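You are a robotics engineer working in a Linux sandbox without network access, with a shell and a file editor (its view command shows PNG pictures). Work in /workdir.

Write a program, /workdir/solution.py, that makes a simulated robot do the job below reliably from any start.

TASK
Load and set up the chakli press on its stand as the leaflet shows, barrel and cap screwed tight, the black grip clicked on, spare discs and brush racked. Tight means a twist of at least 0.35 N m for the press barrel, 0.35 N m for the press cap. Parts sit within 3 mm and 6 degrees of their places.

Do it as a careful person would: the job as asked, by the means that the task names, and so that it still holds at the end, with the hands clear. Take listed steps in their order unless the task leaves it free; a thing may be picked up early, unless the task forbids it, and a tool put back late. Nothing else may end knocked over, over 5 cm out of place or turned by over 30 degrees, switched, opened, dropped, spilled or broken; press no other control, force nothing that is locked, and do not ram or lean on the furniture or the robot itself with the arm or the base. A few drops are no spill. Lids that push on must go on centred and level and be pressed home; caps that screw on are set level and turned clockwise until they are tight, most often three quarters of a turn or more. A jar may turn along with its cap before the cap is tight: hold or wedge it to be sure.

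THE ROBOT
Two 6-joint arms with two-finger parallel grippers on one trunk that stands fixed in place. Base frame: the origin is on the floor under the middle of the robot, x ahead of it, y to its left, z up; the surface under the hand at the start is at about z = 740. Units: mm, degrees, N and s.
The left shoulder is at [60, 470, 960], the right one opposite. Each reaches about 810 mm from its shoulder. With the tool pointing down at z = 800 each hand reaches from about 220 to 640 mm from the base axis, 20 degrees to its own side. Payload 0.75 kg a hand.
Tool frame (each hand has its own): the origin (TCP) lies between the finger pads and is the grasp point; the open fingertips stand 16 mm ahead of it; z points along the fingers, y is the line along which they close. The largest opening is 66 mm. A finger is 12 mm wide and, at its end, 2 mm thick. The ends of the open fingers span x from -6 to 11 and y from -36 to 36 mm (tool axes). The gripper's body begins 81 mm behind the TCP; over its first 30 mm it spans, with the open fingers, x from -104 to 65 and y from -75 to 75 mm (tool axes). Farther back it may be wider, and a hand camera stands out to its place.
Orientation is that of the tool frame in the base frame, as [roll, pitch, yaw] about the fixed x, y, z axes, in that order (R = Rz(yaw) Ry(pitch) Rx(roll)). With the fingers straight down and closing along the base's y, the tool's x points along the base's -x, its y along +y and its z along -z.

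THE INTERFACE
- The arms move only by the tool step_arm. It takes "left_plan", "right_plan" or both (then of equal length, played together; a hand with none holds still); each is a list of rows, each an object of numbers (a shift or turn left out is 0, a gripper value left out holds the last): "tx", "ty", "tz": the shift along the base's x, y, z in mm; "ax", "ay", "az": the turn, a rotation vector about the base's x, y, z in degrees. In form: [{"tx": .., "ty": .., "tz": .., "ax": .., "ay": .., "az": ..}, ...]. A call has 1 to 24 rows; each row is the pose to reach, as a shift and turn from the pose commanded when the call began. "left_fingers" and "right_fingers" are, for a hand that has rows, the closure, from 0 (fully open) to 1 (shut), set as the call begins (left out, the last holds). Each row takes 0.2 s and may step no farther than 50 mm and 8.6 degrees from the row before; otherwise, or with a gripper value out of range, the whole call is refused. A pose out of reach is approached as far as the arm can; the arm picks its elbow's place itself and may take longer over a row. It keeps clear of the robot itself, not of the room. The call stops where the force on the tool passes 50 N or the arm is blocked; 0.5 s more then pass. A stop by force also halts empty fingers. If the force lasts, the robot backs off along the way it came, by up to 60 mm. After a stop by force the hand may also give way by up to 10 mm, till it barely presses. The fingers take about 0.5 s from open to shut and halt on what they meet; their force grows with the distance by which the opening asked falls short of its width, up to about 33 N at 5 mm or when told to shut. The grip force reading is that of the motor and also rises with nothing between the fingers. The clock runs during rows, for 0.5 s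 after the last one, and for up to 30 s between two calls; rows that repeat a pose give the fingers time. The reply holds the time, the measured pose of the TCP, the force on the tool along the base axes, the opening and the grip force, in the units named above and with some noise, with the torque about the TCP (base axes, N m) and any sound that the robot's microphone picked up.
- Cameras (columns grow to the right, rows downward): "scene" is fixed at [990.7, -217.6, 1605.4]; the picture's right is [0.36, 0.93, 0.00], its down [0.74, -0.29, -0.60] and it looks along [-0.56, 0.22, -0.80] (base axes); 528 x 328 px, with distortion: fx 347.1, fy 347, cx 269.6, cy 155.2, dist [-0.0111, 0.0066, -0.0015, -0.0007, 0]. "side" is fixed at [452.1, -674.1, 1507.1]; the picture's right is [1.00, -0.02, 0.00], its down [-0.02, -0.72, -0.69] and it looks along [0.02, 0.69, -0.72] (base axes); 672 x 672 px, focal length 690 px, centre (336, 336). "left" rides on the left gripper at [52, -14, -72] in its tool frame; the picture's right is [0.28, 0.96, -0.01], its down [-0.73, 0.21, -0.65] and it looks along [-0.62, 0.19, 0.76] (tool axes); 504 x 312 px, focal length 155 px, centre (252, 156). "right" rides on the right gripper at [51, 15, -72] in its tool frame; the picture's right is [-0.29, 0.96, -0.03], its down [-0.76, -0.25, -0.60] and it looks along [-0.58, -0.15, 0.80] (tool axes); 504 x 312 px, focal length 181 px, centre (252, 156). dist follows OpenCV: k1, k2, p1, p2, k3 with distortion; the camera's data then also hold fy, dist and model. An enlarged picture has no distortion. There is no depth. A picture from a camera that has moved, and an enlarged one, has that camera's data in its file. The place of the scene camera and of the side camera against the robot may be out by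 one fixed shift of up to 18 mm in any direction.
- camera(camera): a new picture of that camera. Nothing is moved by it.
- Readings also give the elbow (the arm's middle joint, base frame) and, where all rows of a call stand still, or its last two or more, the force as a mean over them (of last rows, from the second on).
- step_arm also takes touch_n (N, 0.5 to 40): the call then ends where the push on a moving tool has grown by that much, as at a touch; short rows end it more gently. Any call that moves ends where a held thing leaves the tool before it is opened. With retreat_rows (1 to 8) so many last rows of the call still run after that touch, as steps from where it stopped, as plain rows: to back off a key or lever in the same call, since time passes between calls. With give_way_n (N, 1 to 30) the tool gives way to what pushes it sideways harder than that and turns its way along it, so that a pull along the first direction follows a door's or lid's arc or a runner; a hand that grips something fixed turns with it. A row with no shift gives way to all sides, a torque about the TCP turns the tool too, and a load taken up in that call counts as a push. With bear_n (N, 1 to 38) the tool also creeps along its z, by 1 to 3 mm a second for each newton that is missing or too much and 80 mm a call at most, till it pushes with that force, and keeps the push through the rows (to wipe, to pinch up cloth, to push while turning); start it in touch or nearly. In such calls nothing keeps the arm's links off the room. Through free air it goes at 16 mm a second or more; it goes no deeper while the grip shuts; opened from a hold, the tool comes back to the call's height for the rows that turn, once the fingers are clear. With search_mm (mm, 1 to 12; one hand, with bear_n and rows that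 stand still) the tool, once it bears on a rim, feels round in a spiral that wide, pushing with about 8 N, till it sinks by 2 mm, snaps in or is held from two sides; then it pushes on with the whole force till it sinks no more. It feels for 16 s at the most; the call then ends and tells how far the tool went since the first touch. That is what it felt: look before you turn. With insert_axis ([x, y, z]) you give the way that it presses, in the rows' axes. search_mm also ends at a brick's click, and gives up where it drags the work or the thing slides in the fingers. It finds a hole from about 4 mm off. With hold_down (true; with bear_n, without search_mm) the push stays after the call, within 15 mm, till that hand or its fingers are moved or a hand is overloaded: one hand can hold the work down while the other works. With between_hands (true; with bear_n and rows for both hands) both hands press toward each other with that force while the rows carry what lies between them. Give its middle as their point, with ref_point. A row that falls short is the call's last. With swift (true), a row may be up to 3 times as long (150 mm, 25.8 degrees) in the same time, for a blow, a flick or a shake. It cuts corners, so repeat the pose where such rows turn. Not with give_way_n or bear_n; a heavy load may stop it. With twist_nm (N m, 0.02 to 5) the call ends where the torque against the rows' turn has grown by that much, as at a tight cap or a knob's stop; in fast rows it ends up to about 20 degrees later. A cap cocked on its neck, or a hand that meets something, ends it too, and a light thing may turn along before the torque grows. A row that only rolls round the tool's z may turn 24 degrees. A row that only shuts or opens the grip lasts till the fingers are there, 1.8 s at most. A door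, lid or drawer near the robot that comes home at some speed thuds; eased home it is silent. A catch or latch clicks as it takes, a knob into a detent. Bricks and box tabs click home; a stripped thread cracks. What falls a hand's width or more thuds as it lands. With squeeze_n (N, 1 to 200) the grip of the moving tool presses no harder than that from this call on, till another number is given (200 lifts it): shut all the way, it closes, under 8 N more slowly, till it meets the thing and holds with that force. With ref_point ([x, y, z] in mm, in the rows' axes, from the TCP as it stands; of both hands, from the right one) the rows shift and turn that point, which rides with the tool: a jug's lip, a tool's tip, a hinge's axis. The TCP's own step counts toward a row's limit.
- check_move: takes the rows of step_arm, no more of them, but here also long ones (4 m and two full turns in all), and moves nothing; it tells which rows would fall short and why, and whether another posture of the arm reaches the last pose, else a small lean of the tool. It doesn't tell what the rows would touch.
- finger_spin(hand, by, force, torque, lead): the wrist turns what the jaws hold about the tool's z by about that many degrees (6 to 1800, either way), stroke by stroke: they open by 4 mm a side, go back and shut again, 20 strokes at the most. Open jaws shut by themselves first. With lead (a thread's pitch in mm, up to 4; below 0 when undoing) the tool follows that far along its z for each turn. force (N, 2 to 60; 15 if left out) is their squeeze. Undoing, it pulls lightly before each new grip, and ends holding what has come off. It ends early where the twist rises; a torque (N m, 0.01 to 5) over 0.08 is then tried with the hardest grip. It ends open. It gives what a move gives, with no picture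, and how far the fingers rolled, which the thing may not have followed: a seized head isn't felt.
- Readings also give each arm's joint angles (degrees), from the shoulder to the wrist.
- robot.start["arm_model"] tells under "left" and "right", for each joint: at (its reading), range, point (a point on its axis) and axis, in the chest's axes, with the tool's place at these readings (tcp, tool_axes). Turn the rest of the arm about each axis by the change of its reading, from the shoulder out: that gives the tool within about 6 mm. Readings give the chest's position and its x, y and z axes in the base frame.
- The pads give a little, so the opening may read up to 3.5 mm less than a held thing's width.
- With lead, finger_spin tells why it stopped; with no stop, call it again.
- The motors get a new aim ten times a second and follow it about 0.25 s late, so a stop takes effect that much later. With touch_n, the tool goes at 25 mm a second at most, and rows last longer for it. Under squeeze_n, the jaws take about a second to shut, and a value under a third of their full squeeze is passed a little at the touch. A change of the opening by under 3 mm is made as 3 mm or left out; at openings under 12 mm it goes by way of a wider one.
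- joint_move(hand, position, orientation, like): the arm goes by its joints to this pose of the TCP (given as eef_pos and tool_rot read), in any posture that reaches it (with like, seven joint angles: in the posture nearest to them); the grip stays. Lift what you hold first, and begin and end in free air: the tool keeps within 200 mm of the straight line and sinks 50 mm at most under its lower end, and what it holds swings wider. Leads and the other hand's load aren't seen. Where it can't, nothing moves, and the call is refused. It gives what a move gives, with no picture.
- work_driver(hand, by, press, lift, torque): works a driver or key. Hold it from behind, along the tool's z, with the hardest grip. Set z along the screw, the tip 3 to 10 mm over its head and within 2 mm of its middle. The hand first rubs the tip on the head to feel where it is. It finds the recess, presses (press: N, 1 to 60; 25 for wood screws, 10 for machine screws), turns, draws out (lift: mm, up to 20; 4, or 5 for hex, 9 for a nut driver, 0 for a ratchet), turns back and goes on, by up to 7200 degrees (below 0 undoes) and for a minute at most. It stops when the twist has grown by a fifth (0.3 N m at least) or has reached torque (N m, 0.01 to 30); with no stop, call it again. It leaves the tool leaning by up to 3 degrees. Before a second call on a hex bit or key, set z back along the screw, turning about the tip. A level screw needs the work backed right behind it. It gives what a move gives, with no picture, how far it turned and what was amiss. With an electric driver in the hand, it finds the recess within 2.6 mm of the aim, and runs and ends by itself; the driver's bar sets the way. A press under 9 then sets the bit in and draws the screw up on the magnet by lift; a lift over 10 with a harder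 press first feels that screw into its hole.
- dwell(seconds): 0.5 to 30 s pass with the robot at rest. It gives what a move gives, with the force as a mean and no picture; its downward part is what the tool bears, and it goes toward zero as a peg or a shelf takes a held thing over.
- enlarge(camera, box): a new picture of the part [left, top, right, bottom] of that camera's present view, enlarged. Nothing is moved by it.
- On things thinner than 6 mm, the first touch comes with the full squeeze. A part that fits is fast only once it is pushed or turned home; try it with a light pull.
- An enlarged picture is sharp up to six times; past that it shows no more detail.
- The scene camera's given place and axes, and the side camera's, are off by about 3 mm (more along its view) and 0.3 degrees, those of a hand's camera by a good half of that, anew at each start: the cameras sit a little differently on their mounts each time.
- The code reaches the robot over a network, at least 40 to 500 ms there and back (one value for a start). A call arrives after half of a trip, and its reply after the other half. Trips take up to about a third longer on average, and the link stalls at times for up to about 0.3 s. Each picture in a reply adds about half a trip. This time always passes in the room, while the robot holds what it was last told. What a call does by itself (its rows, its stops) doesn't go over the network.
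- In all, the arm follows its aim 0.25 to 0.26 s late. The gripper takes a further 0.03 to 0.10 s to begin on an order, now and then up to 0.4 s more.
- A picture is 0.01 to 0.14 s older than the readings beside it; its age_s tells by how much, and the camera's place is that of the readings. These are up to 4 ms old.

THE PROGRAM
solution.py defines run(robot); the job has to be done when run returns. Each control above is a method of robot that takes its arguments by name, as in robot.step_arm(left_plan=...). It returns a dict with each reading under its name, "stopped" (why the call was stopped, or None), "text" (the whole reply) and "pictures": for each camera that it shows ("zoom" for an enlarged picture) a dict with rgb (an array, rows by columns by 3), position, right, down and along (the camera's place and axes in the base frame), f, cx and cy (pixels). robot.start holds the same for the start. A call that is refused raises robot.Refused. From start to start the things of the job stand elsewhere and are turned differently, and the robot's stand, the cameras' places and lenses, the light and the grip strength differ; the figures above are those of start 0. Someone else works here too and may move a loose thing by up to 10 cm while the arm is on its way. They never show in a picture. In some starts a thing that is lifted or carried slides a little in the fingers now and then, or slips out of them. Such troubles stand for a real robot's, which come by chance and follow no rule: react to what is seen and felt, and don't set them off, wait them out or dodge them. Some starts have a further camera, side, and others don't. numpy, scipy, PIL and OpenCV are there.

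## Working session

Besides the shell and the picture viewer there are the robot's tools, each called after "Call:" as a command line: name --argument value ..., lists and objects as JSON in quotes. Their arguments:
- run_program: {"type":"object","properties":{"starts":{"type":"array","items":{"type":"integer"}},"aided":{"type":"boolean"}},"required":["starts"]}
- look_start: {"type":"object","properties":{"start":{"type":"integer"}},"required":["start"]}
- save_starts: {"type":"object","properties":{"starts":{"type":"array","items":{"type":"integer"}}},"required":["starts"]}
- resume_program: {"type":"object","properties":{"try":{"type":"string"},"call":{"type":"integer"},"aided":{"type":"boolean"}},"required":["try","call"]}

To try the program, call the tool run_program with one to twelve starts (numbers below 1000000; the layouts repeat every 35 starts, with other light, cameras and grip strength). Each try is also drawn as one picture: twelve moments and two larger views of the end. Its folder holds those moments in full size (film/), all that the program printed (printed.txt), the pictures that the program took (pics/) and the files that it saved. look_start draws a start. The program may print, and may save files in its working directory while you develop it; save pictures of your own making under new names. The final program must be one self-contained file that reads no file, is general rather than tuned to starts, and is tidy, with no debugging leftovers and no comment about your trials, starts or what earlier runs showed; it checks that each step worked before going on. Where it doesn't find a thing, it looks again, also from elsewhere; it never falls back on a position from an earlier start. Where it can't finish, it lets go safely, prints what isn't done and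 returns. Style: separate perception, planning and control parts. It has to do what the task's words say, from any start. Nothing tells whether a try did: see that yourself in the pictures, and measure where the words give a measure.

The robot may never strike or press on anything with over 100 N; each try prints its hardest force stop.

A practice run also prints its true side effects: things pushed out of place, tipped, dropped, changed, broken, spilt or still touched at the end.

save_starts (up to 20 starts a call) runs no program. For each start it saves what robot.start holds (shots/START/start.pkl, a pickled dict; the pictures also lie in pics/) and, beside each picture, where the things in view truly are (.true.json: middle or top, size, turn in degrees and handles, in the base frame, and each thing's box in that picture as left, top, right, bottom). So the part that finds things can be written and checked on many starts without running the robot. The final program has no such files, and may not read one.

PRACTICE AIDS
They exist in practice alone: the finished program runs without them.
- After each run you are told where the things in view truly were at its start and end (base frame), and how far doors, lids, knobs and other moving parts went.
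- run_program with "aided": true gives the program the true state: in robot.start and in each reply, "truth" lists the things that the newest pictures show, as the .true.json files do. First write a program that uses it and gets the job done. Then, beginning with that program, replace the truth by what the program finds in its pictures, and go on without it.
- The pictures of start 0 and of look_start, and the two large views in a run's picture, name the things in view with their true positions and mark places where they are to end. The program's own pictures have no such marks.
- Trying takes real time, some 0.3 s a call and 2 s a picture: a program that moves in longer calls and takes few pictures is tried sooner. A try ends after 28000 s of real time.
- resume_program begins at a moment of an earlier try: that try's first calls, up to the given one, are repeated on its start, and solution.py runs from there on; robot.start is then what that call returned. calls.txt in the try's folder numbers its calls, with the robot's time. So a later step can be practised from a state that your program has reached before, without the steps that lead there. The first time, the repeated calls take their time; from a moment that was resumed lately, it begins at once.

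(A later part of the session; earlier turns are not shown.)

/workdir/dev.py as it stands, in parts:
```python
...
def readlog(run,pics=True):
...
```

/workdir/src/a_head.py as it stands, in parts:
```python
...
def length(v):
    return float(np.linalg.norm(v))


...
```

Call:
run_program --starts '[188,201,202,203,204,205,206,207,208,209,210,211]' --aided true

```text
start 188: the program ran to its end; ended at 1470 s after 838 calls; force stops 0; side effects: none; picture: runs/054_start188/film.png
truly, at the start (base frame, mm): press stand middle [421.0, -86.0, 755.0], turned -7.0 degrees; steel press disc middle [320.0, -444.0, 766.0], turned 86.0 degrees; steel press disc middle [368.0, -440.0, 766.0], turned 92.0 degrees; steel press disc middle [397.0, -439.0, 766.0], turned 92.0 degrees; steel press disc middle [426.0, -439.0, 766.0], turned 92.0 degrees; steel press disc middle [455.0, -438.0, 766.0], turned 92.0 degrees; steel press disc middle [484.0, -437.0, 766.0], turned 92.0 degrees; six sided press ring middle [516.0, 109.0, 754.0], turned -130.0 degrees; brass star disc middle [297.0, -347.0, 754.0], turned 119.0 degrees; dough roll middle [326.0, 71.0, 773.0], turned -159.0 degrees; press plunger middle [349.0, 310.0, 788.0], turned -141.0 degrees; steel wing grip middle [317.0, 200.0, 756.0], turned 92.0 degrees; blue disc brush middle [446.0, -344.0, 785.0], turned -29.0 degrees; press barrel middle [512.0, 190.0, 771.0], turned -26.0 degrees; press cap middle [418.0, 111.0, 759.0], turned 21.0 degrees; black palm grip middle [374.0, -340.0, 757.0], turned -88.0 degrees
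truly, at the end (base frame, mm): press stand middle [357.0, -30.0, 755.0], turned -16.0 degrees; steel press disc middle [305.0, 32.0, 766.0], turned 74.0 degrees; steel press disc middle [331.0, 25.0, 766.0], turned 74.0 degrees; steel press disc middle [357.0, 17.0, 766.0], turned 73.0 degrees; steel press disc middle [382.0, 8.0, 766.0], turned 74.0 degrees; steel press disc middle [408.0, 0.0, 766.0], turned 74.0 degrees; steel press disc middle [434.0, -8.0, 766.0], turned 74.0 degrees; six sided press ring middle [349.0, -58.0, 760.0], turned -138.0 degrees; brass star disc middle [349.0, -59.0, 758.0], turned -159.0 degrees; dough roll middle [347.0, -60.0, 787.0], turned -156.0 degrees; press plunger middle [349.0, -59.0, 858.0], turned 27.0 degrees; steel wing grip middle [349.0, -59.0, 830.0], turned -19.0 degrees; blue disc brush middle [417.0, -100.0, 799.0], turned 94.0 degrees; press barrel middle [349.0, -58.0, 802.0], turned 111.0 degrees; press cap middle [349.0, -58.0, 846.0], turned -1.0 degrees; black palm grip middle [349.0, -59.0, 900.0], turned -104.0 degrees

start 201: the program ran to its end; ended at 1827 s after 981 calls; force stops 0; side effects: none; picture: runs/054_start201/film.png
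truly, at the start (base frame, mm): press stand middle [420.0, 21.0, 757.0], turned -92.0 degrees; steel press disc middle [389.0, -266.0, 769.0], turned 83.0 degrees; steel press disc middle [419.0, -270.0, 769.0], turned 83.0 degrees; steel press disc middle [450.0, -274.0, 769.0], turned 83.0 degrees; steel press disc middle [480.0, -277.0, 769.0], turned 83.0 degrees; steel press disc middle [510.0, -281.0, 769.0], turned 83.0 degrees; steel press disc middle [541.0, -284.0, 769.0], turned 83.0 degrees; six sided press ring middle [505.0, 178.0, 756.0], turned -21.0 degrees; brass star disc middle [356.0, -164.0, 757.0], turned 87.0 degrees; dough roll middle [486.0, 237.0, 776.0], turned 87.0 degrees; press plunger middle [333.0, 166.0, 791.0], turned -86.0 degrees; steel wing grip middle [322.0, 274.0, 758.0], turned 90.0 degrees; blue disc brush middle [516.0, -179.0, 790.0], turned 100.0 degrees; press barrel middle [369.0, 410.0, 767.0], turned 6.0 degrees; press cap middle [395.0, 196.0, 761.0], turned 78.0 degrees; black palm grip middle [450.0, -183.0, 760.0], turned 151.0 degrees
truly, at the end (base frame, mm): press stand middle [326.0, 22.0, 757.0], turned -93.0 degrees; steel press disc middle [376.0, 92.0, 769.0], turned 178.0 degrees; steel press disc middle [374.0, 64.0, 769.0], turned -1.0 degrees; steel press disc middle [375.0, 35.0, 769.0], turned 179.0 degrees; steel press disc middle [371.0, 7.0, 769.0], turned 178.0 degrees; steel press disc middle [370.0, -22.0, 769.0], turned 178.0 degrees; steel press disc middle [369.0, -51.0, 769.0], turned 177.0 degrees; six sided press ring middle [296.0, 23.0, 763.0], turned 27.0 degrees; brass star disc middle [296.0, 23.0, 761.0], turned 77.0 degrees; dough roll middle [486.0, 237.0, 776.0], turned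 87.0 degrees; press plunger middle [333.0, 166.0, 791.0], turned -86.0 degrees; steel wing grip middle [321.0, 273.0, 758.0], turned 92.0 degrees; blue disc brush middle [491.0, -158.0, 753.0], turned -25.0 degrees; press barrel middle [827.0, 412.0, 761.0], turned -80.0 degrees; press cap middle [395.0, 196.0, 761.0], turned 78.0 degrees; black palm grip middle [462.0, -153.0, 760.0], turned 157.0 degrees
Stopped, because not found: barrel. Not done: barrel, dough, plunger, wing grip, cap, black grip, brush.

start 202: the program ran to its end; ended at 1699 s after 848 calls; force stops 0; side effects: none; picture: runs/054_start202/film.png
truly, at the start (base frame, mm): press stand middle [405.0, -21.0, 758.0], turned 176.0 degrees; steel press disc middle [393.0, -313.0, 769.0], turned 86.0 degrees; steel press disc middle [422.0, -315.0, 769.0], turned 86.0 degrees; steel press disc middle [450.0, -317.0, 769.0], turned 86.0 degrees; steel press disc middle [478.0, -318.0, 769.0], turned 86.0 degrees; steel press disc middle [506.0, -320.0, 769.0], turned 86.0 degrees; steel press disc middle [534.0, -322.0, 769.0], turned 86.0 degrees; six sided press ring middle [513.0, 197.0, 756.0], turned -5.0 degrees; brass star disc middle [358.0, -224.0, 757.0], turned -76.0 degrees; dough roll middle [391.0, 328.0, 775.0], turned 161.0 degrees; press plunger middle [315.0, 354.0, 789.0], turned 18.0 degrees; steel wing grip middle [325.0, 257.0, 758.0], turned 76.0 degrees; blue disc brush middle [517.0, -251.0, 788.0], turned 15.0 degrees; press barrel middle [522.0, 285.0, 773.0], turned 81.0 degrees; press cap middle [441.0, 163.0, 761.0], turned -3.0 degrees; black palm grip middle [456.0, -217.0, 760.0], turned 165.0 degrees
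truly, at the end (base frame, mm): press stand middle [361.0, 7.0, 758.0], turned 174.0 degrees; steel press disc middle [422.0, -44.0, 769.0], turned 84.0 degrees; steel press disc middle [395.0, -41.0, 769.0], turned 84.0 degrees; steel press disc middle [370.0, -37.0, 769.0], turned 84.0 degrees; steel press disc middle [343.0, -36.0, 769.0], turned 84.0 degrees; steel press disc middle [317.0, -33.0, 769.0], turned 84.0 degrees; steel press disc middle [291.0, -29.0, 769.0], turned 84.0 degrees; six sided press ring middle [364.0, 35.0, 763.0], turned -8.0 degrees; brass star disc middle [365.0, 34.0, 761.0], turned 152.0 degrees; dough roll middle [365.0, 35.0, 789.0], turned 124.0 degrees; press plunger middle [364.0, 35.0, 858.0], turned -30.0 degrees; steel wing grip middle [364.0, 34.0, 831.0], turned -7.0 degrees; blue disc brush middle [291.0, 64.0, 801.0], turned -119.0 degrees; press barrel middle [364.0, 35.0, 803.0], turned 156.0 degrees; press cap middle [364.0, 35.0, 847.0], turned 62.0 degrees; black palm grip middle [364.0, 35.0, 899.0], turned -112.0 degrees

start 203: the program ran to its end; ended at 1535 s after 841 calls; force stops 0; side effects: none; picture: runs/054_start203/film.png
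truly, at the start (base frame, mm): press stand middle [411.0, -86.0, 767.0], turned 55.0 degrees; steel press disc middle [373.0, -373.0, 778.0], turned 89.0 degrees; steel press disc middle [423.0, -384.0, 778.0], turned 92.0 degrees; steel press disc middle [452.0, -383.0, 778.0], turned 92.0 degrees; steel press disc middle [481.0, -382.0, 778.0], turned 92.0 degrees; steel press disc middle [510.0, -381.0, 778.0], turned 92.0 degrees; steel press disc middle [539.0, -380.0, 778.0], turned 92.0 degrees; six sided press ring middle [541.0, 123.0, 765.0], turned 143.0 degrees; brass star disc middle [352.0, -292.0, 766.0], turned 70.0 degrees; dough roll middle [465.0, 193.0, 785.0], turned -87.0 degrees; press plunger middle [357.0, 322.0, 787.0], turned 17.0 degrees; steel wing grip middle [340.0, 184.0, 767.0], turned 96.0 degrees; blue disc brush middle [497.0, -293.0, 797.0], turned -108.0 degrees; press barrel middle [578.0, 322.0, 778.0], turned 59.0 degrees; press cap middle [441.0, 112.0, 770.0], turned 59.0 degrees; black palm grip middle [447.0, -294.0, 769.0], turned -95.0 degrees
truly, at the end (base frame, mm): press stand middle [386.0, -71.0, 767.0], turned 55.0 degrees; steel press disc middle [310.0, -100.0, 778.0], turned 145.0 degrees; steel press disc middle [326.0, -79.0, 778.0], turned 145.0 degrees; steel press disc middle [342.0, -57.0, 778.0], turned 145.0 degrees; steel press disc middle [358.0, -35.0, 778.0], turned 145.0 degrees; steel press disc middle [374.0, -13.0, 778.0], turned 145.0 degrees; steel press disc middle [387.0, 10.0, 778.0], turned 145.0 degrees; six sided press ring middle [409.0, -88.0, 772.0], turned 173.0 degrees; brass star disc middle [410.0, -88.0, 770.0], turned 33.0 degrees; dough roll middle [409.0, -87.0, 799.0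], turned 167.0 degrees; press plunger middle [410.0, -88.0, 870.0], turned 150.0 degrees; steel wing grip middle [409.0, -88.0, 842.0], turned -125.0 degrees; blue disc brush middle [472.0, -37.0, 811.0], turned -114.0 degrees; press barrel middle [409.0, -88.0, 814.0], turned -6.0 degrees; press cap middle [409.0, -88.0, 858.0], turned 9.0 degrees; black palm grip middle [410.0, -88.0, 912.0], turned -45.0 degrees

start 204: the program ran to its end; ended at 1728 s after 844 calls; force stops 0; side effects: none; picture: runs/054_start204/film.png
truly, at the start (base frame, mm): press stand middle [404.0, 16.0, 766.0], turned 32.0 degrees; steel press disc middle [368.0, -339.0, 777.0], turned 79.0 degrees; steel press disc middle [395.0, -345.0, 777.0], turned 78.0 degrees; steel press disc middle [423.0, -351.0, 777.0], turned 78.0 degrees; steel press disc middle [451.0, -357.0, 777.0], turned 78.0 degrees; steel press disc middle [479.0, -363.0, 777.0], turned 78.0 degrees; steel press disc middle [507.0, -368.0, 777.0], turned 78.0 degrees; six sided press ring middle [546.0, 175.0, 764.0], turned -47.0 degrees; brass star disc middle [352.0, -247.0, 765.0], turned -95.0 degrees; dough roll middle [511.0, 360.0, 783.0], turned 85.0 degrees; press plunger middle [564.0, 256.0, 797.0], turned 77.0 degrees; steel wing grip middle [392.0, 273.0, 766.0], turned -122.0 degrees; blue disc brush middle [516.0, -256.0, 796.0], turned 31.0 degrees; press barrel middle [445.0, 382.0, 778.0], turned 79.0 degrees; press cap middle [458.0, 188.0, 769.0], turned 2.0 degrees; black palm grip middle [407.0, -259.0, 768.0], turned 47.0 degrees
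truly, at the end (base frame, mm): press stand middle [392.0, -28.0, 766.0], turned 26.0 degrees; steel press disc middle [314.0, -19.0, 777.0], turned 116.0 degrees; steel press disc middle [337.0, -7.0, 777.0], turned 116.0 degrees; steel press disc middle [361.0, 4.0, 777.0], turned 116.0 degrees; steel press disc middle [383.0, 18.0, 777.0], turned 116.0 degrees; steel press disc middle [408.0, 29.0, 777.0], turned 116.0 degrees; steel press disc middle [432.0, 41.0, 777.0], turned 116.0 degrees; six sided press ring middle [404.0, -53.0, 771.0], turned -36.0 degrees; brass star disc middle [405.0, -53.0, 769.0], turned -37.0 degrees; dough roll middle [404.0, -53.0, 798.0], turned -90.0 degrees; press plunger middle [405.0, -54.0, 867.0], turned 12.0 degrees; steel wing grip middle [404.0, -54.0, 839.0], turned 26.0 degrees; blue disc brush middle [481.0, -38.0, 809.0], turned -144.0 degrees; press barrel middle [404.0, -53.0, 812.0], turned 114.0 degrees; press cap middle [404.0, -53.0, 855.0], turned 92.0 degrees; black palm grip middle [405.0, -54.0, 908.0], turned 102.0 degrees

start 205: the program ran to its end; ended at 1731 s after 857 calls; force stops 0; side effects: none; picture: runs/054_start205/film.png
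truly, at the start (base frame, mm): press stand middle [420.0, 96.0, 763.0], turned -137.0 degrees; steel press disc middle [389.0, -230.0, 773.0], turned 86.0 degrees; steel press disc middle [417.0, -232.0, 773.0], turned 86.0 degrees; steel press disc middle [445.0, -234.0, 773.0], turned 86.0 degrees; steel press disc middle [473.0, -236.0, 773.0], turned 86.0 degrees; steel press disc middle [500.0, -238.0, 773.0], turned 86.0 degrees; steel press disc middle [528.0, -240.0, 773.0], turned 86.0 degrees; six sided press ring middle [520.0, 267.0, 761.0], turned -40.0 degrees; brass star disc middle [355.0, -145.0, 762.0], turned -87.0 degrees; dough roll middle [566.0, 482.0, 768.0], turned -178.0 degrees; press plunger middle [474.0, 440.0, 794.0], turned -48.0 degrees; steel wing grip middle [345.0, 353.0, 763.0], turned 115.0 degrees; blue disc brush middle [508.0, -132.0, 792.0], turned -66.0 degrees; press barrel middle [518.0, 371.0, 777.0], turned 109.0 degrees; press cap middle [422.0, 257.0, 766.0], turned -171.0 degrees; black palm grip middle [444.0, -118.0, 765.0], turned 116.0 degrees
truly, at the end (base frame, mm): press stand middle [359.0, 38.0, 763.0], turned -156.0 degrees; steel press disc middle [436.0, 27.0, 773.0], turned 114.0 degrees; steel press disc middle [412.0, 15.0, 774.0], turned 114.0 degrees; steel press disc middle [389.0, 4.0, 774.0], turned 114.0 degrees; steel press disc middle [365.0, -6.0, 773.0], turned 114.0 degrees; steel press disc middle [341.0, -16.0, 773.0], turned 114.0 degrees; steel press disc middle [318.0, -28.0, 773.0], turned 114.0 degrees; six sided press ring middle [348.0, 64.0, 767.0], turned -38.0 degrees; brass star disc middle [347.0, 63.0, 766.0], turned 132.0 degrees; dough roll middle [348.0, 63.0,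 794.0], turned 117.0 degrees; press plunger middle [348.0, 65.0, 862.0], turned -118.0 degrees; steel wing grip middle [348.0, 64.0, 835.0], turned 23.0 degrees; blue disc brush middle [533.0, -130.0, 758.0], turned -81.0 degrees; press barrel middle [348.0, 64.0, 808.0], turned -30.0 degrees; press cap middle [348.0, 64.0, 850.0], turned 85.0 degrees; black palm grip middle [348.0, 65.0, 902.0], turned 167.0 degrees
Stopped, because the brush cannot be reached. Not done: brush.

start 206: the program ran to its end; ended at 1513 s after 840 calls; force stops 0; side effects: none; picture: runs/054_start206/film.png
truly, at the start (base frame, mm): press stand middle [424.0, -123.0, 762.0], turned -2.0 degrees; steel press disc middle [348.0, -374.0, 774.0], turned 87.0 degrees; steel press disc middle [379.0, -375.0, 774.0], turned 87.0 degrees; steel press disc middle [410.0, -377.0, 774.0], turned 87.0 degrees; steel press disc middle [442.0, -378.0, 774.0], turned 87.0 degrees; steel press disc middle [473.0, -380.0, 774.0], turned 88.0 degrees; steel press disc middle [504.0, -382.0, 774.0], turned 87.0 degrees; six sided press ring middle [516.0, 102.0, 759.0], turned -133.0 degrees; brass star disc middle [312.0, -281.0, 761.0], turned -87.0 degrees; dough roll middle [309.0, 71.0, 780.0], turned -135.0 degrees; press plunger middle [399.0, 271.0, 795.0], turned -149.0 degrees; steel wing grip middle [329.0, 185.0, 760.0], turned -97.0 degrees; blue disc brush middle [493.0, -285.0, 795.0], turned -134.0 degrees; press barrel middle [515.0, 275.0, 777.0], turned -14.0 degrees; press cap middle [423.0, 103.0, 764.0], turned 91.0 degrees; black palm grip middle [424.0, -269.0, 765.0], turned -144.0 degrees
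truly, at the end (base frame, mm): press stand middle [374.0, -50.0, 762.0], turned -18.0 degrees; steel press disc middle [321.0, 20.0, 774.0], turned 72.0 degrees; steel press disc middle [348.0, 8.0, 774.0], turned 72.0 degrees; steel press disc middle [376.0, 2.0, 774.0], turned 72.0 degrees; steel press disc middle [403.0, -10.0, 774.0], turned 71.0 degrees; steel press disc middle [430.0, -18.0, 774.0], turned 72.0 degrees; steel press disc middle [458.0, -26.0, 774.0], turned 72.0 degrees; six sided press ring middle [365.0, -79.0, 767.0], turned 100.0 degrees; brass star disc middle [364.0, -79.0, 765.0], turned -75.0 degrees; dough roll middle [365.0, -79.0, 797.0], turned -143.0 degrees; press plunger middle [365.0, -80.0, 873.0], turned -120.0 degrees; steel wing grip middle [365.0, -79.0, 843.0], turned 164.0 degrees; blue disc brush middle [436.0, -127.0, 809.0], turned -42.0 degrees; press barrel middle [365.0, -79.0, 812.0], turned 139.0 degrees; press cap middle [365.0, -79.0, 860.0], turned -141.0 degrees; black palm grip middle [365.0, -80.0, 918.0], turned -121.0 degrees

start 207: the program ran to its end; ended at 1506 s after 839 calls; force stops 0; side effects: none; picture: runs/054_start207/film.png
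truly, at the start (base frame, mm): press stand middle [455.0, 1.0, 760.0], turned -97.0 degrees; steel press disc middle [319.0, -315.0, 772.0], turned 79.0 degrees; steel press disc middle [373.0, -326.0, 772.0], turned 87.0 degrees; steel press disc middle [405.0, -327.0, 772.0], turned 87.0 degrees; steel press disc middle [437.0, -329.0, 772.0], turned 87.0 degrees; steel press disc middle [468.0, -330.0, 772.0], turned 87.0 degrees; steel press disc middle [500.0, -332.0, 772.0], turned 87.0 degrees; six sided press ring middle [539.0, 158.0, 757.0], turned -15.0 degrees; brass star disc middle [301.0, -221.0, 759.0], turned -90.0 degrees; dough roll middle [418.0, 318.0, 778.0], turned 36.0 degrees; press plunger middle [432.0, 382.0, 794.0], turned 146.0 degrees; steel wing grip middle [335.0, 271.0, 755.0], turned 56.0 degrees; blue disc brush middle [478.0, -214.0, 794.0], turned 144.0 degrees; press barrel middle [517.0, 341.0, 776.0], turned 7.0 degrees; press cap middle [414.0, 199.0, 762.0], turned 98.0 degrees; black palm grip middle [412.0, -214.0, 763.0], turned -67.0 degrees
truly, at the end (base frame, mm): press stand middle [373.0, -37.0, 760.0], turned -103.0 degrees; steel press disc middle [437.0, 25.0, 772.0], turned 167.0 degrees; steel press disc middle [431.0, -4.0, 772.0], turned 167.0 degrees; steel press disc middle [422.0, -33.0, 772.0], turned 167.0 degrees; steel press disc middle [416.0, -62.0, 772.0], turned 167.0 degrees; steel press disc middle [410.0, -91.0, 772.0], turned 167.0 degrees; steel press disc middle [402.0, -119.0, 772.0], turned 167.0 degrees; six sided press ring middle [342.0, -29.0, 766.0], turned 15.0 degrees; brass star disc middle [343.0, -28.0, 764.0], turned -89.0 degrees; dough roll middle [342.0, -29.0, 796.0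], turned 41.0 degrees; press plunger middle [342.0, -29.0, 873.0], turned 131.0 degrees; steel wing grip middle [342.0, -30.0, 842.0], turned -103.0 degrees; blue disc brush middle [300.0, -107.0, 808.0], turned 172.0 degrees; press barrel middle [342.0, -29.0, 811.0], turned -29.0 degrees; press cap middle [342.0, -29.0, 860.0], turned 21.0 degrees; black palm grip middle [342.0, -29.0, 919.0], turned -49.0 degrees

start 208: the program ran to its end; ended at 1568 s after 839 calls; force stops 0; side effects: none; picture: runs/054_start208/film.png
truly, at the start (base frame, mm): press stand middle [377.0, 43.0, 761.0], turned -4.0 degrees; steel press disc middle [384.0, -268.0, 773.0], turned 95.0 degrees; steel press disc middle [414.0, -265.0, 773.0], turned 95.0 degrees; steel press disc middle [444.0, -262.0, 773.0], turned 95.0 degrees; steel press disc middle [474.0, -260.0, 773.0], turned 95.0 degrees; steel press disc middle [504.0, -257.0, 773.0], turned 95.0 degrees; steel press disc middle [534.0, -254.0, 773.0], turned 95.0 degrees; six sided press ring middle [544.0, 175.0, 760.0], turned 4.0 degrees; brass star disc middle [333.0, -175.0, 760.0], turned -81.0 degrees; dough roll middle [278.0, 199.0, 767.0], turned -64.0 degrees; press plunger middle [540.0, 261.0, 795.0], turned 124.0 degrees; steel wing grip middle [362.0, 322.0, 762.0], turned 72.0 degrees; blue disc brush middle [494.0, -176.0, 793.0], turned -129.0 degrees; press barrel middle [588.0, 406.0, 772.0], turned 77.0 degrees; press cap middle [451.0, 236.0, 765.0], turned 81.0 degrees; black palm grip middle [415.0, -193.0, 764.0], turned -125.0 degrees
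truly, at the end (base frame, mm): press stand middle [361.0, 2.0, 761.0], turned -7.0 degrees; steel press disc middle [297.0, 56.0, 773.0], turned 83.0 degrees; steel press disc middle [325.0, 53.0, 773.0], turned 83.0 degrees; steel press disc middle [353.0, 48.0, 773.0], turned 83.0 degrees; steel press disc middle [381.0, 47.0, 773.0], turned 83.0 degrees; steel press disc middle [408.0, 44.0, 773.0], turned 83.0 degrees; steel press disc middle [436.0, 40.0, 773.0], turned 83.0 degrees; six sided press ring middle [357.0, -28.0, 766.0], turned -129.0 degrees; brass star disc middle [357.0, -28.0, 764.0], turned -83.0 degrees; dough roll middle [357.0, -29.0, 795.0], turned 19.0 degrees; press plunger middle [358.0, -29.0, 868.0], turned 104.0 degrees; steel wing grip middle [357.0, -28.0, 839.0], turned 172.0 degrees; blue disc brush middle [434.0, -60.0, 807.0], turned -35.0 degrees; press barrel middle [357.0, -28.0, 810.0], turned 30.0 degrees; press cap middle [357.0, -28.0, 856.0], turned 49.0 degrees; black palm grip middle [358.0, -29.0, 912.0], turned -71.0 degrees

start 209: the program ran to its end; ended at 1541 s after 862 calls; force stops 0; side effects: none; picture: runs/054_start209/film.png
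truly, at the start (base frame, mm): press stand middle [516.0, 7.0, 772.0], turned -2.0 degrees; steel press disc middle [393.0, -342.0, 784.0], turned 93.0 degrees; steel press disc middle [424.0, -340.0, 784.0], turned 93.0 degrees; steel press disc middle [455.0, -338.0, 784.0], turned 93.0 degrees; steel press disc middle [486.0, -336.0, 784.0], turned 93.0 degrees; steel press disc middle [517.0, -335.0, 784.0], turned 93.0 degrees; steel press disc middle [548.0, -333.0, 784.0], turned 93.0 degrees; six sided press ring middle [574.0, 155.0, 769.0], turned -166.0 degrees; brass star disc middle [350.0, -244.0, 771.0], turned -82.0 degrees; dough roll middle [571.0, 272.0, 790.0], turned -41.0 degrees; press plunger middle [550.0, 331.0, 806.0], turned -65.0 degrees; steel wing grip middle [392.0, 257.0, 771.0], turned 81.0 degrees; blue disc brush middle [510.0, -228.0, 804.0], turned 33.0 degrees; press barrel middle [395.0, 145.0, 788.0], turned 177.0 degrees; press cap middle [488.0, 169.0, 775.0], turned -54.0 degrees; black palm grip middle [418.0, -122.0, 762.0], turned -177.0 degrees
truly, at the end (base frame, mm): press stand middle [381.0, -7.0, 772.0], turned -7.0 degrees; steel press disc middle [315.0, 51.0, 784.0], turned 83.0 degrees; steel press disc middle [344.0, 47.0, 784.0], turned 83.0 degrees; steel press disc middle [374.0, 44.0, 783.0], turned 83.0 degrees; steel press disc middle [402.0, 40.0, 784.0], turned 83.0 degrees; steel press disc middle [431.0, 35.0, 784.0], turned 83.0 degrees; steel press disc middle [459.0, 30.0, 784.0], turned 83.0 degrees; six sided press ring middle [377.0, -38.0, 777.0], turned 112.0 degrees; brass star disc middle [378.0, -37.0, 775.0], turned -73.0 degrees; dough roll middle [377.0, -40.0, 806.0], turned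 -119.0 degrees; press plunger middle [378.0, -38.0, 882.0], turned -82.0 degrees; steel wing grip middle [378.0, -38.0, 852.0], turned -5.0 degrees; blue disc brush middle [457.0, -70.0, 819.0], turned 116.0 degrees; press barrel middle [377.0, -38.0, 822.0], turned 116.0 degrees; press cap middle [377.0, -38.0, 869.0], turned -75.0 degrees; black palm grip middle [378.0, -38.0, 927.0], turned -169.0 degrees

start 210: the program ran to its end; ended at 1597 s after 926 calls; force stops 0; side effects: none; picture: runs/054_start210/film.png
truly, at the start (base frame, mm): press stand middle [443.0, -48.0, 763.0], turned 11.0 degrees; steel press disc middle [485.0, -364.0, 775.0], turned 92.0 degrees; steel press disc middle [515.0, -362.0, 775.0], turned 92.0 degrees; steel press disc middle [545.0, -361.0, 775.0], turned 92.0 degrees; steel press disc middle [576.0, -360.0, 775.0], turned 92.0 degrees; steel press disc middle [606.0, -358.0, 775.0], turned 92.0 degrees; steel press disc middle [636.0, -357.0, 775.0], turned 92.0 degrees; six sided press ring middle [536.0, 157.0, 760.0], turned 96.0 degrees; brass star disc middle [442.0, -271.0, 762.0], turned 55.0 degrees; dough roll middle [409.0, 297.0, 781.0], turned 97.0 degrees; press plunger middle [484.0, 223.0, 796.0], turned 31.0 degrees; steel wing grip middle [357.0, 193.0, 762.0], turned -91.0 degrees; blue disc brush middle [616.0, -284.0, 795.0], turned 88.0 degrees; press barrel middle [631.0, 367.0, 767.0], turned 26.0 degrees; press cap middle [480.0, 110.0, 765.0], turned 47.0 degrees; black palm grip middle [547.0, -250.0, 766.0], turned 60.0 degrees
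truly, at the end (base frame, mm): press stand middle [410.0, -47.0, 763.0], turned 9.0 degrees; steel press disc middle [333.0, -12.0, 775.0], turned 99.0 degrees; steel press disc middle [362.0, -8.0, 775.0], turned 98.0 degrees; steel press disc middle [390.0, -3.0, 775.0], turned 99.0 degrees; steel press disc middle [418.0, 1.0, 775.0], turned 99.0 degrees; steel press disc middle [445.0, 6.0, 775.0], turned 99.0 degrees; steel press disc middle [473.0, 11.0, 775.0], turned 99.0 degrees; six sided press ring middle [415.0, -77.0, 768.0], turned 127.0 degrees; brass star disc middle [413.0, -76.0, 766.0], turned 84.0 degrees; dough roll middle [415.0, -76.0, 797.0], turned -127.0 degrees; press plunger middle [415.0, -77.0, 870.0], turned 56.0 degrees; steel wing grip middle [414.0, -77.0, 841.0], turned -171.0 degrees; blue disc brush middle [498.0, -87.0, 809.0], turned 134.0 degrees; press barrel middle [415.0, -77.0, 812.0], turned 107.0 degrees; press cap middle [415.0, -77.0, 858.0], turned 138.0 degrees; black palm grip middle [415.0, -77.0, 914.0], turned 98.0 degrees

start 211: the program ran to its end; ended at 1451 s after 855 calls; force stops 0; side effects: none; picture: runs/054_start211/film.png
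truly, at the start (base frame, mm): press stand middle [453.0, -44.0, 768.0], turned 162.0 degrees; steel press disc middle [354.0, -343.0, 780.0], turned 87.0 degrees; steel press disc middle [385.0, -344.0, 780.0], turned 87.0 degrees; steel press disc middle [416.0, -346.0, 780.0], turned 87.0 degrees; steel press disc middle [448.0, -348.0, 780.0], turned 87.0 degrees; steel press disc middle [479.0, -350.0, 780.0], turned 87.0 degrees; steel press disc middle [510.0, -352.0, 780.0], turned 87.0 degrees; six sided press ring middle [510.0, 106.0, 762.0], turned 100.0 degrees; brass star disc middle [324.0, -244.0, 768.0], turned 89.0 degrees; dough roll middle [460.0, 347.0, 787.0], turned 76.0 degrees; press plunger middle [492.0, 221.0, 803.0], turned -145.0 degrees; steel wing grip middle [355.0, 243.0, 768.0], turned -77.0 degrees; blue disc brush middle [500.0, -255.0, 801.0], turned -51.0 degrees; press barrel middle [568.0, 298.0, 785.0], turned 152.0 degrees; press cap middle [453.0, 152.0, 772.0], turned 167.0 degrees; black palm grip middle [398.0, -222.0, 771.0], turned -18.0 degrees
truly, at the end (base frame, mm): press stand middle [377.0, -68.0, 768.0], turned 164.0 degrees; steel press disc middle [435.0, -133.0, 780.0], turned 74.0 degrees; steel press disc middle [406.0, -127.0, 780.0], turned 74.0 degrees; steel press disc middle [378.0, -119.0, 780.0], turned 75.0 degrees; steel press disc middle [350.0, -110.0, 780.0], turned 74.0 degrees; steel press disc middle [322.0, -103.0, 780.0], turned 74.0 degrees; steel press disc middle [294.0, -94.0, 780.0], turned 74.0 degrees; six sided press ring middle [386.0, -39.0, 774.0], turned 42.0 degrees; brass star disc middle [385.0, -39.0, 772.0], turned 98.0 degrees; dough roll middle [385.0, -38.0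, 803.0], turned -11.0 degrees; press plunger middle [386.0, -39.0, 879.0], turned 157.0 degrees; steel wing grip middle [386.0, -39.0, 849.0], turned 164.0 degrees; blue disc brush middle [312.0, 6.0, 816.0], turned -117.0 degrees; press barrel middle [386.0, -39.0, 819.0], turned 119.0 degrees; press cap middle [386.0, -39.0, 866.0], turned 162.0 degrees; black palm grip middle [386.0, -39.0, 924.0], turned 36.0 degrees
```

```bash
cd /workdir; ./rs 054; ./lg 054_start205 | tail -30; cat mv.py | head -40
```

```text
188: d1 d1 d1 d1 d1 d1 rin1 sta0 bar1 dou1 plu0 win1 cap4 bla1 bru1
201: d0 d1 d1 d2 d1 d1 d1 rin5 sta0 bar0! bar0 bar0 bar0 bar0! bar0
202: d1 d1 d1 d1 d1 d1 rin8 sta0 bar1 dou1 plu0 win1 cap3 bla1 bru2
203: d1 d1 d1 d1 d1 d1 rin1 sta0 bar2 dou1 plu0 win2 cap3 bla1 bru1
204: d0 d1 d1 d1 d1 d1 d1 rin1 sta0 bar1 dou1 plu0 win1 cap3 bla1 bru1
205: d0 d1 d0 d1 d0 d1 d1 d1 d0 d1 rin1 sta0 bar1 dou1 plu0 win1 cap3 bla1 bru0
206: d1 d1 d1 d1 d1 d1 rin1 sta0 bar1 dou1 plu0 win1 cap3 bla0 bla1 bru1
207: d1 d2 d1 d2 d1 d1 rin1 sta0 bar1 dou1 plu0 win1 cap4 bla1 bru1
208: d1 d1 d1 d1 d1 d1 rin1 sta0 bar1 dou1 plu0 win1 cap3 bla1 bru1
209: d1 d1 d1 d1 d1 d1 rin1 sta0 bar1 dou1 plu0 win1 cap3 bla1 bru1
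210: d1 d1 d1 d1 d1 d1 rin1 sta0 bar0 bar3! bar0! bar1 dou1 plu0 win1 cap3 bla2 bru1
211: d1 d1 d1 d1 d1 d1 rin1 sta0 bar0 bar2 dou1 plu0 win1 cap3 bla1 bru1
791 down 2 [0.34 0.2 -2.2 -0.2 -0.1 -0.2]
799 see stand 0.72 [222] [-0.7 0.1 -0.9 0.0]
802 see black grip 0.91 500 [-0.2 0.2 2.8] [0.0 -0.3 -0.0]
802 SITS black grip [0.17 -30.0 134.6] [0.1 0.4 0.6] 0.54
802 SITS black grip [0.17 -30.0 134.6] [0.1 0.4 0.6] 0.54
802 brace 8.18 right [-43. 52. 77. -94. 69. -52.] [-0.4 0.9 -0.1] [55. 30. 72. -0. 79. 151.]
809 pinch [0.2 -0.25 0.]
810 pinched 7.6 [0.29 0.4 0.6]
814 settle [0.09 0. 0.6 -0.1 0.0 -0.0]
816 press 4 -0.9 [-0.8 1.24 0.4]
817 press 7 3.6 [-0.69 1.1 0.4]
818 press 10 6.0 [-0.61 1.1 0.3]
819 press 13 12.1 [-0.6 1.05 0.2]
820 press 16 13.5 [-0.47 1. 0.0]
821 press 19 17.2 [-0.53 0.8 0.0]
822 press 22 22.2 [-0.36 0.6 -0.1]
823 press 25 24.0 [-0.24 0.4 -0.1]
824 press 28 23.9 [-0.19 0.4 -0.1]
825 press 31 25.0 [-0.72 0.3 -2.3]
826 SOUND heard: snap
826 press 34 26.4 [-1.26 0.7 -6.4]
829 lifted [0.33 0.3 3.8 0.1 0.3 -0.1]
836 see stand 0.69 [217] [0.1 0.0 0.2 0.0]
839 see black grip 0.92 500 [0.3 0.7 -1.1] [0.0 -0.0 -0.]
839 SITS black grip [-0.47 -30.6 133.4] [0.4 1.2 -0.5] 0.55
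839 STEP brush 0.32 right [0. 0. 72.] [0.1 0. -0.9] False [-37. 45. 65. -0. 62. 3.]
844 see brush 0.26 232 [7.4 -3.6 4.5] [3.1 0.3 0.1]
852 found brush [533.18 -130.7 757.1] [0.9 0.1 0.0] 0.7 10.5
856 see brush 0.61 730 [0.5 0.1 -1.2] [0.0 -0.1 -0.0]
857 END mem 261
"""mv.py RUN.. : things that moved while no hand was near"""
import sys; from dev import *
for run in sys.argv[1:]:
    i=-1;last={};out=[];H0=None
    for n,k,r in readlog(run,False):
        if n=='note': continue
        i+=1
        if 'left_eef_pos' not in r: continue
        H=np.array([r['left_eef_pos'],r['right_eef_pos']]); H0=H if H0 is None else H0; cnt={}
        for t in r.get('truth') or []:
            if 'centre' not in t: continue
            cnt[t['name']]=cnt.get(t['name'],0)+1
            v=np.r_[t['centre'],t['yaw'],t['tilt']]; nm=t['name']+str(cnt[t['name']])
            if nm in last:
                d=wrap(v-last[nm]); d[:3]=(v-last[nm])[:3]
                far=min(np.linalg.norm(H-v[:3],axis=1).min(),np.linalg.norm(H0-last[nm][:3],axis=1).min())
                if (length(d[:3])>4 or (abs(d[3])>10 and v[4]>30) or abs(d[4])>10) and far>75 and 'stand' not in nm: out.append(f'{i}:{nm[-12:]}{d.astype(int)} far{far:.0f}{" close" if any("fingers" in x for x in k) else ""}')
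            last[nm]=v
        H0=H
    if out: print(os.path.basename(run),*out[:3],flush=True)
```

View /workdir/runs/054_start205/film.png

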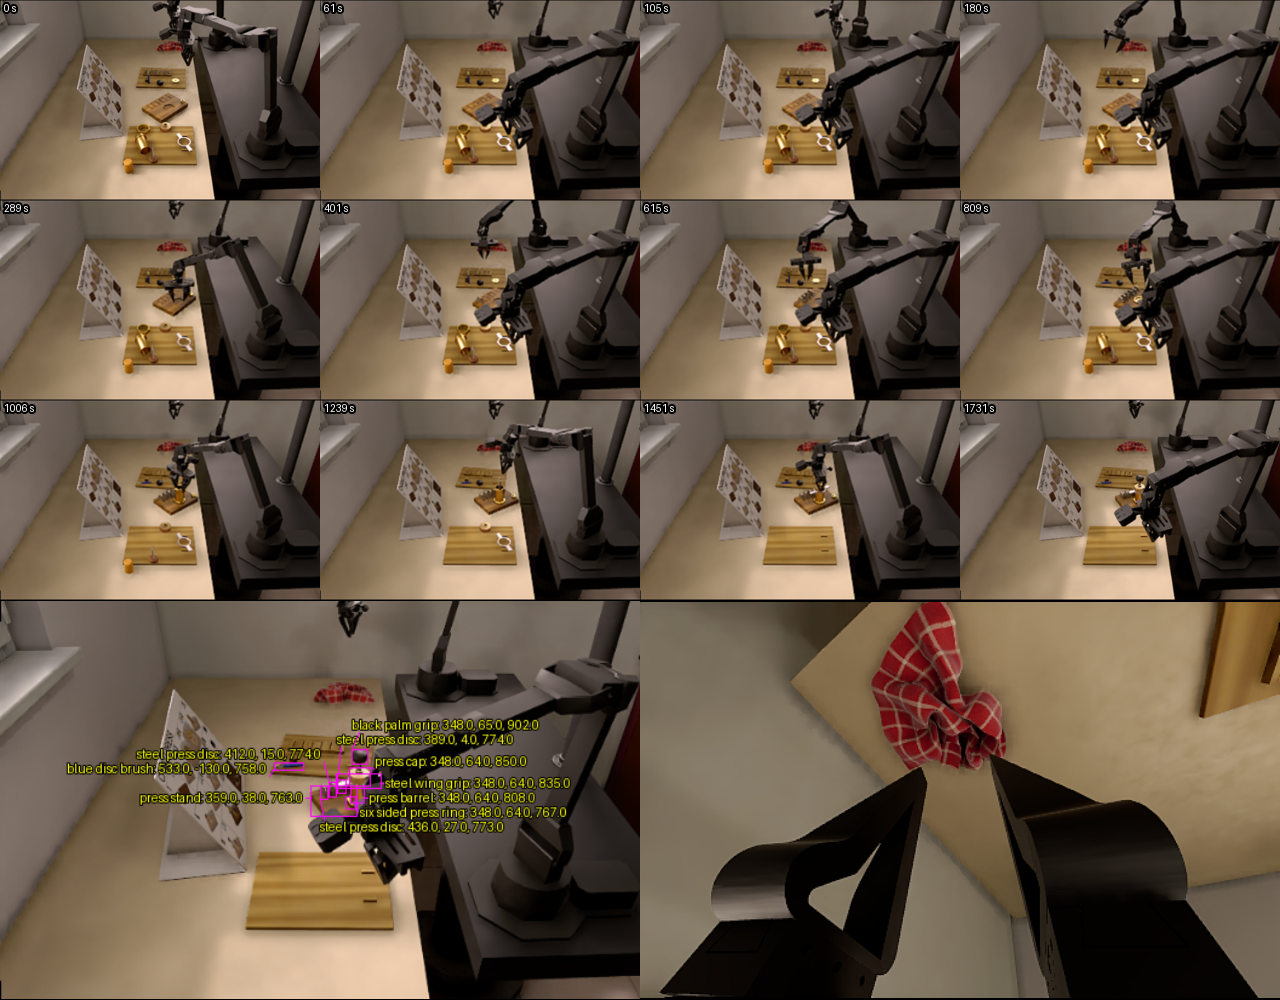

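```bash
cd /workdir && cat > exp/bf.py <<'EOF'
"""bf.py RUN name : calls at which the named thing moved, with the hands' places"""
import sys; sys.path.insert(0,'/workdir')
from dev import *
run,name=sys.argv[1],sys.argv[2]
i=-1;last=None
for n,k,r in readlog(run,False):
    if n=='note': continue
    i+=1
    if 'left_eef_pos' not in r: continue
    for t in r.get('truth') or []:
        if name in t['name'] and 'centre' in t:
            v=np.r_[t['centre'],t['yaw'],t['tilt']]
            if last is None or length(v[:3]-last[:3])>1.5 or abs(v[4]-last[4])>2:
                print(i,n,round(r['clock']),v.round(1),'L',np.round(r['left_eef_pos']),'R',np.round(r['right_eef_pos']),np.round(r['right_tool_rot']),r['right_finger_gap'])
                last=v
            break
EOF
python exp/bf.py runs/054_start205 brush; python exp/bf.py runs/054_start201 brush;  python exp/bf.py runs/054_start201 "palm"; python exp/bf.py runs/054_start201 barrel; ./lg 054_start205 | grep -E "STEP|MISHAP|SLIP|found|SOUND" | head -50
```

```text
0 start 0 [ 508. -132.  792.  -66.    0.] L [ 326.  136. 1041.] R [ 363. -205. 1046.] [-180.   -1. -180.] 66.1
246 step_arm 504 [ 506. -133.  792.  -67.    0.] L [343. 574. 998.] R [ 440. -233.  835.] [178.   2. -96.] 1.1
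340 step_arm 685 [ 533. -129.  758.  -81.   88.] L [343. 573. 996.] R [ 521. -242.  795.] [-177.    2.  -98.] 1.1
0 start 0 [ 516. -179.  790.  100.    0.] L [344.  74. 973.] R [ 400. -218.  993.] [-179.   -1. -180.] 66.1
326 step_arm 533 [ 514. -180.  790.  100.    0.] L [ 341.  578. 1000.] R [ 538. -282.  851.] [-179.   -1.  -96.] 1.2
712 step_arm 1233 [ 486. -170.  753.  -27.   88.] L [340. 578. 999.] R [ 418. -274.  767.] [-164.  -43.  -17.] 0.0
714 step_arm 1235 [ 491. -158.  753.  -25.   88.] L [340. 578. 999.] R [ 417. -275.  766.] [-165.  -43.  -17.] 65.8
0 start 0 [ 450. -183.  760.  151.    0.] L [344.  74. 973.] R [ 400. -218.  993.] [-179.   -1. -180.] 66.1
712 step_arm 1233 [ 458. -164.  760.  154.    0.] L [340. 578. 999.] R [ 418. -274.  767.] [-164.  -43.  -17.] 0.0
714 step_arm 1235 [ 462. -153.  760.  157.    0.] L [340. 578. 999.] R [ 417. -275.  766.] [-165.  -43.  -17.] 65.8
0 start 0 [369. 410. 767.   6. 100.] L [344.  74. 973.] R [ 400. -218.  993.] [-179.   -1. -180.] 66.1
428 step_arm 690 [369. 410. 788.   6. 100.] L [364. 398. 793.] R [ 346. -574. 1002.] [-179.    1.  161.] 66.1
429 step_arm 693 [ 425.  338.  774. -173.   86.] L [391. 289. 815.] R [ 346. -574. 1002.] [-179.    1.  161.] 66.1
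430 step_arm 694 [ 467.  360.  773. -155.   87.] L [391. 289. 815.] R [ 346. -574. 1002.] [-179.    1.  161.] 66.1
431 step_arm 696 [ 627.  413.  761. -165.   86.] L [391. 289. 815.] R [ 346. -574. 1002.] [-179.    1.  161.] 66.1
432 step_arm 698 [805. 416. 761. 173.  86.] L [390. 289. 838.] R [ 346. -574. 1002.] [-179.    1.  161.] 66.1
433 step_arm 699 [827. 412. 761. -80.  86.] L [390. 290. 892.] R [ 346. -574. 1002.] [-179.    1.  161.] 66.1
82 found ring [519. 266.24 764.1] [0. 0. 1.] 0.8 17.67
82 found wing grip [344.56 351.9 765.5] [0. 0. 1.] 0.7 16.62
82 found cap [421.18 256.0 766.1] [0. 0. 1.] 0.6 10.38
82 found barrel [517.42 370.7 778.3] [0.3 -0.9 0.0] 0.6 10.33
82 found dough [565.76 481.6 769.8] [0. 0. 1.] 0.7 10.02
82 found star disc [354.7 -146.37 764.8] [0. 0. 1.] 0.8 10.01
82 found black grip [444.64 -119.3 763.6] [0. 0. 1.] 0.7 8.56
82 found plunger [473.84 439.9 794.1] [0. -0. 1.] 0.6 7.69
82 found brush [508.62 -133.2 795.] [0. 0. 1.] 0.6 5.96
82 found spare disc [416.88 -233.9 773.1] [1. -0.0 0.] 0.6 5.05
82 found spare disc [527.16 -242.1 773.5] [1. -0.0 0.] 0.6 4.47
82 found spare disc [472.3 -237.72 773.6] [-1. 0.0 0.] 0.6 4.23
82 found spare disc [389.16 -231.4 774.0] [1. -0.0 0.] 0.5 3.83
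82 found spare disc [444.46 -235.7 775.0] [1. -0.0 0.] 0.5 3.52
82 found spare disc [500.26 -239.7 773.7] [1. -0.0 0.] 0.5 3.43
144 STEP spare disc 4.2 right [13. 0. 1.2] [-1. 0. 0.] [359.57 -31.5 775.0] [-36. 27. 106. -0. 47. 50.]
162 STEP spare disc 0.2 left [13. 0. 1.2] [-1. 0. 0.] False [60. 51. 60. -4. 59. 21.]
190 STEP spare disc 5.1 right [13. 0. 1.2] [-1. 0. 0.] [359.73 -31.0 774.9] [-34. 30. 100. -0. 49. 52.]
207 STEP spare disc 1.12 left [13. 0. 1.2] [-1. 0. 0.] False [60. 51. 59. -4. 60. 20.]
236 STEP spare disc 5.13 right [13. 0. 1.2] [-1. 0. 0.] [359.0 -32.6 774.8] [-32. 34. 94. 0. 52. 54.]
253 STEP spare disc 1.14 left [13. 0. 1.2] [-1. 0. 0.] False [61. 52. 59. -4. 60. 24.]
280 STEP spare disc 3.44 right [13. 0. 1.2] [-1. 0. 0.] False [-30. 37. 87. -0. 55. 56.]
305 STEP spare disc 2.03 right [13. 0. 1.2] [-1. 0. 0.] False [-28. 41. 80. -0. 59. 58.]
331 STEP spare disc 0.99 right [13. 0. 1.2] [-1. 0. 0.] False [-26. 45. 72. -0. 63. 60.]
333 STEP spare disc 0.99 right [13. 0. 1.2] [-1. 0. 0.] False [-26. 44. 74. -0. 62. 58.]
357 STEP ring 0.11 left [0. 0. 14.] [0. 0. -1.] False [24. 43. 78. 0. 59. -45.]
384 STEP star disc 2.34 right [0. 0. 1.2] [-0.2 0. -0.9] False [-48. 44. 80. -0. 72. -0.]
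410 STEP barrel 3.43 left [0. 0. 34.] [-0.7 0. -0.6] False [24. 49. 75. -32. 79. 151.]
532 STEP dough 0.07 left [0. 0. 48.] [0. 0. -1.] False [-1. 42. 76. 0. 61. -1.]
595 STEP plunger 0.0 left [0. 0. 62.] [0. 0. -1.] False [4. 26. 103. 0. 52. 4.]
625 STEP wing grip 1.13 left [0. 0. 3.] [-0.1 -0.0 -0.9] False [25. 21. 123. -4. 43. -17.]
660 STEP cap 0.8 left [0. 0. 10.] [0. 0. -1.] False [31. 32. 102. 0. 45. 1.]
770 STEP black grip 0.91 right [0. 0. 16.] [0.4 0. -0.9] False [-50. 41. 88. 31. 43. -81.]
826 SOUND heard: snap
839 STEP brush 0.32 right [0. 0. 72.] [0.1 0. -0.9] False [-37. 45. 65. -0. 62. 3.]
852 found brush [533.18 -130.7 757.1] [0.9 0.1 0.0] 0.7 10.5
```

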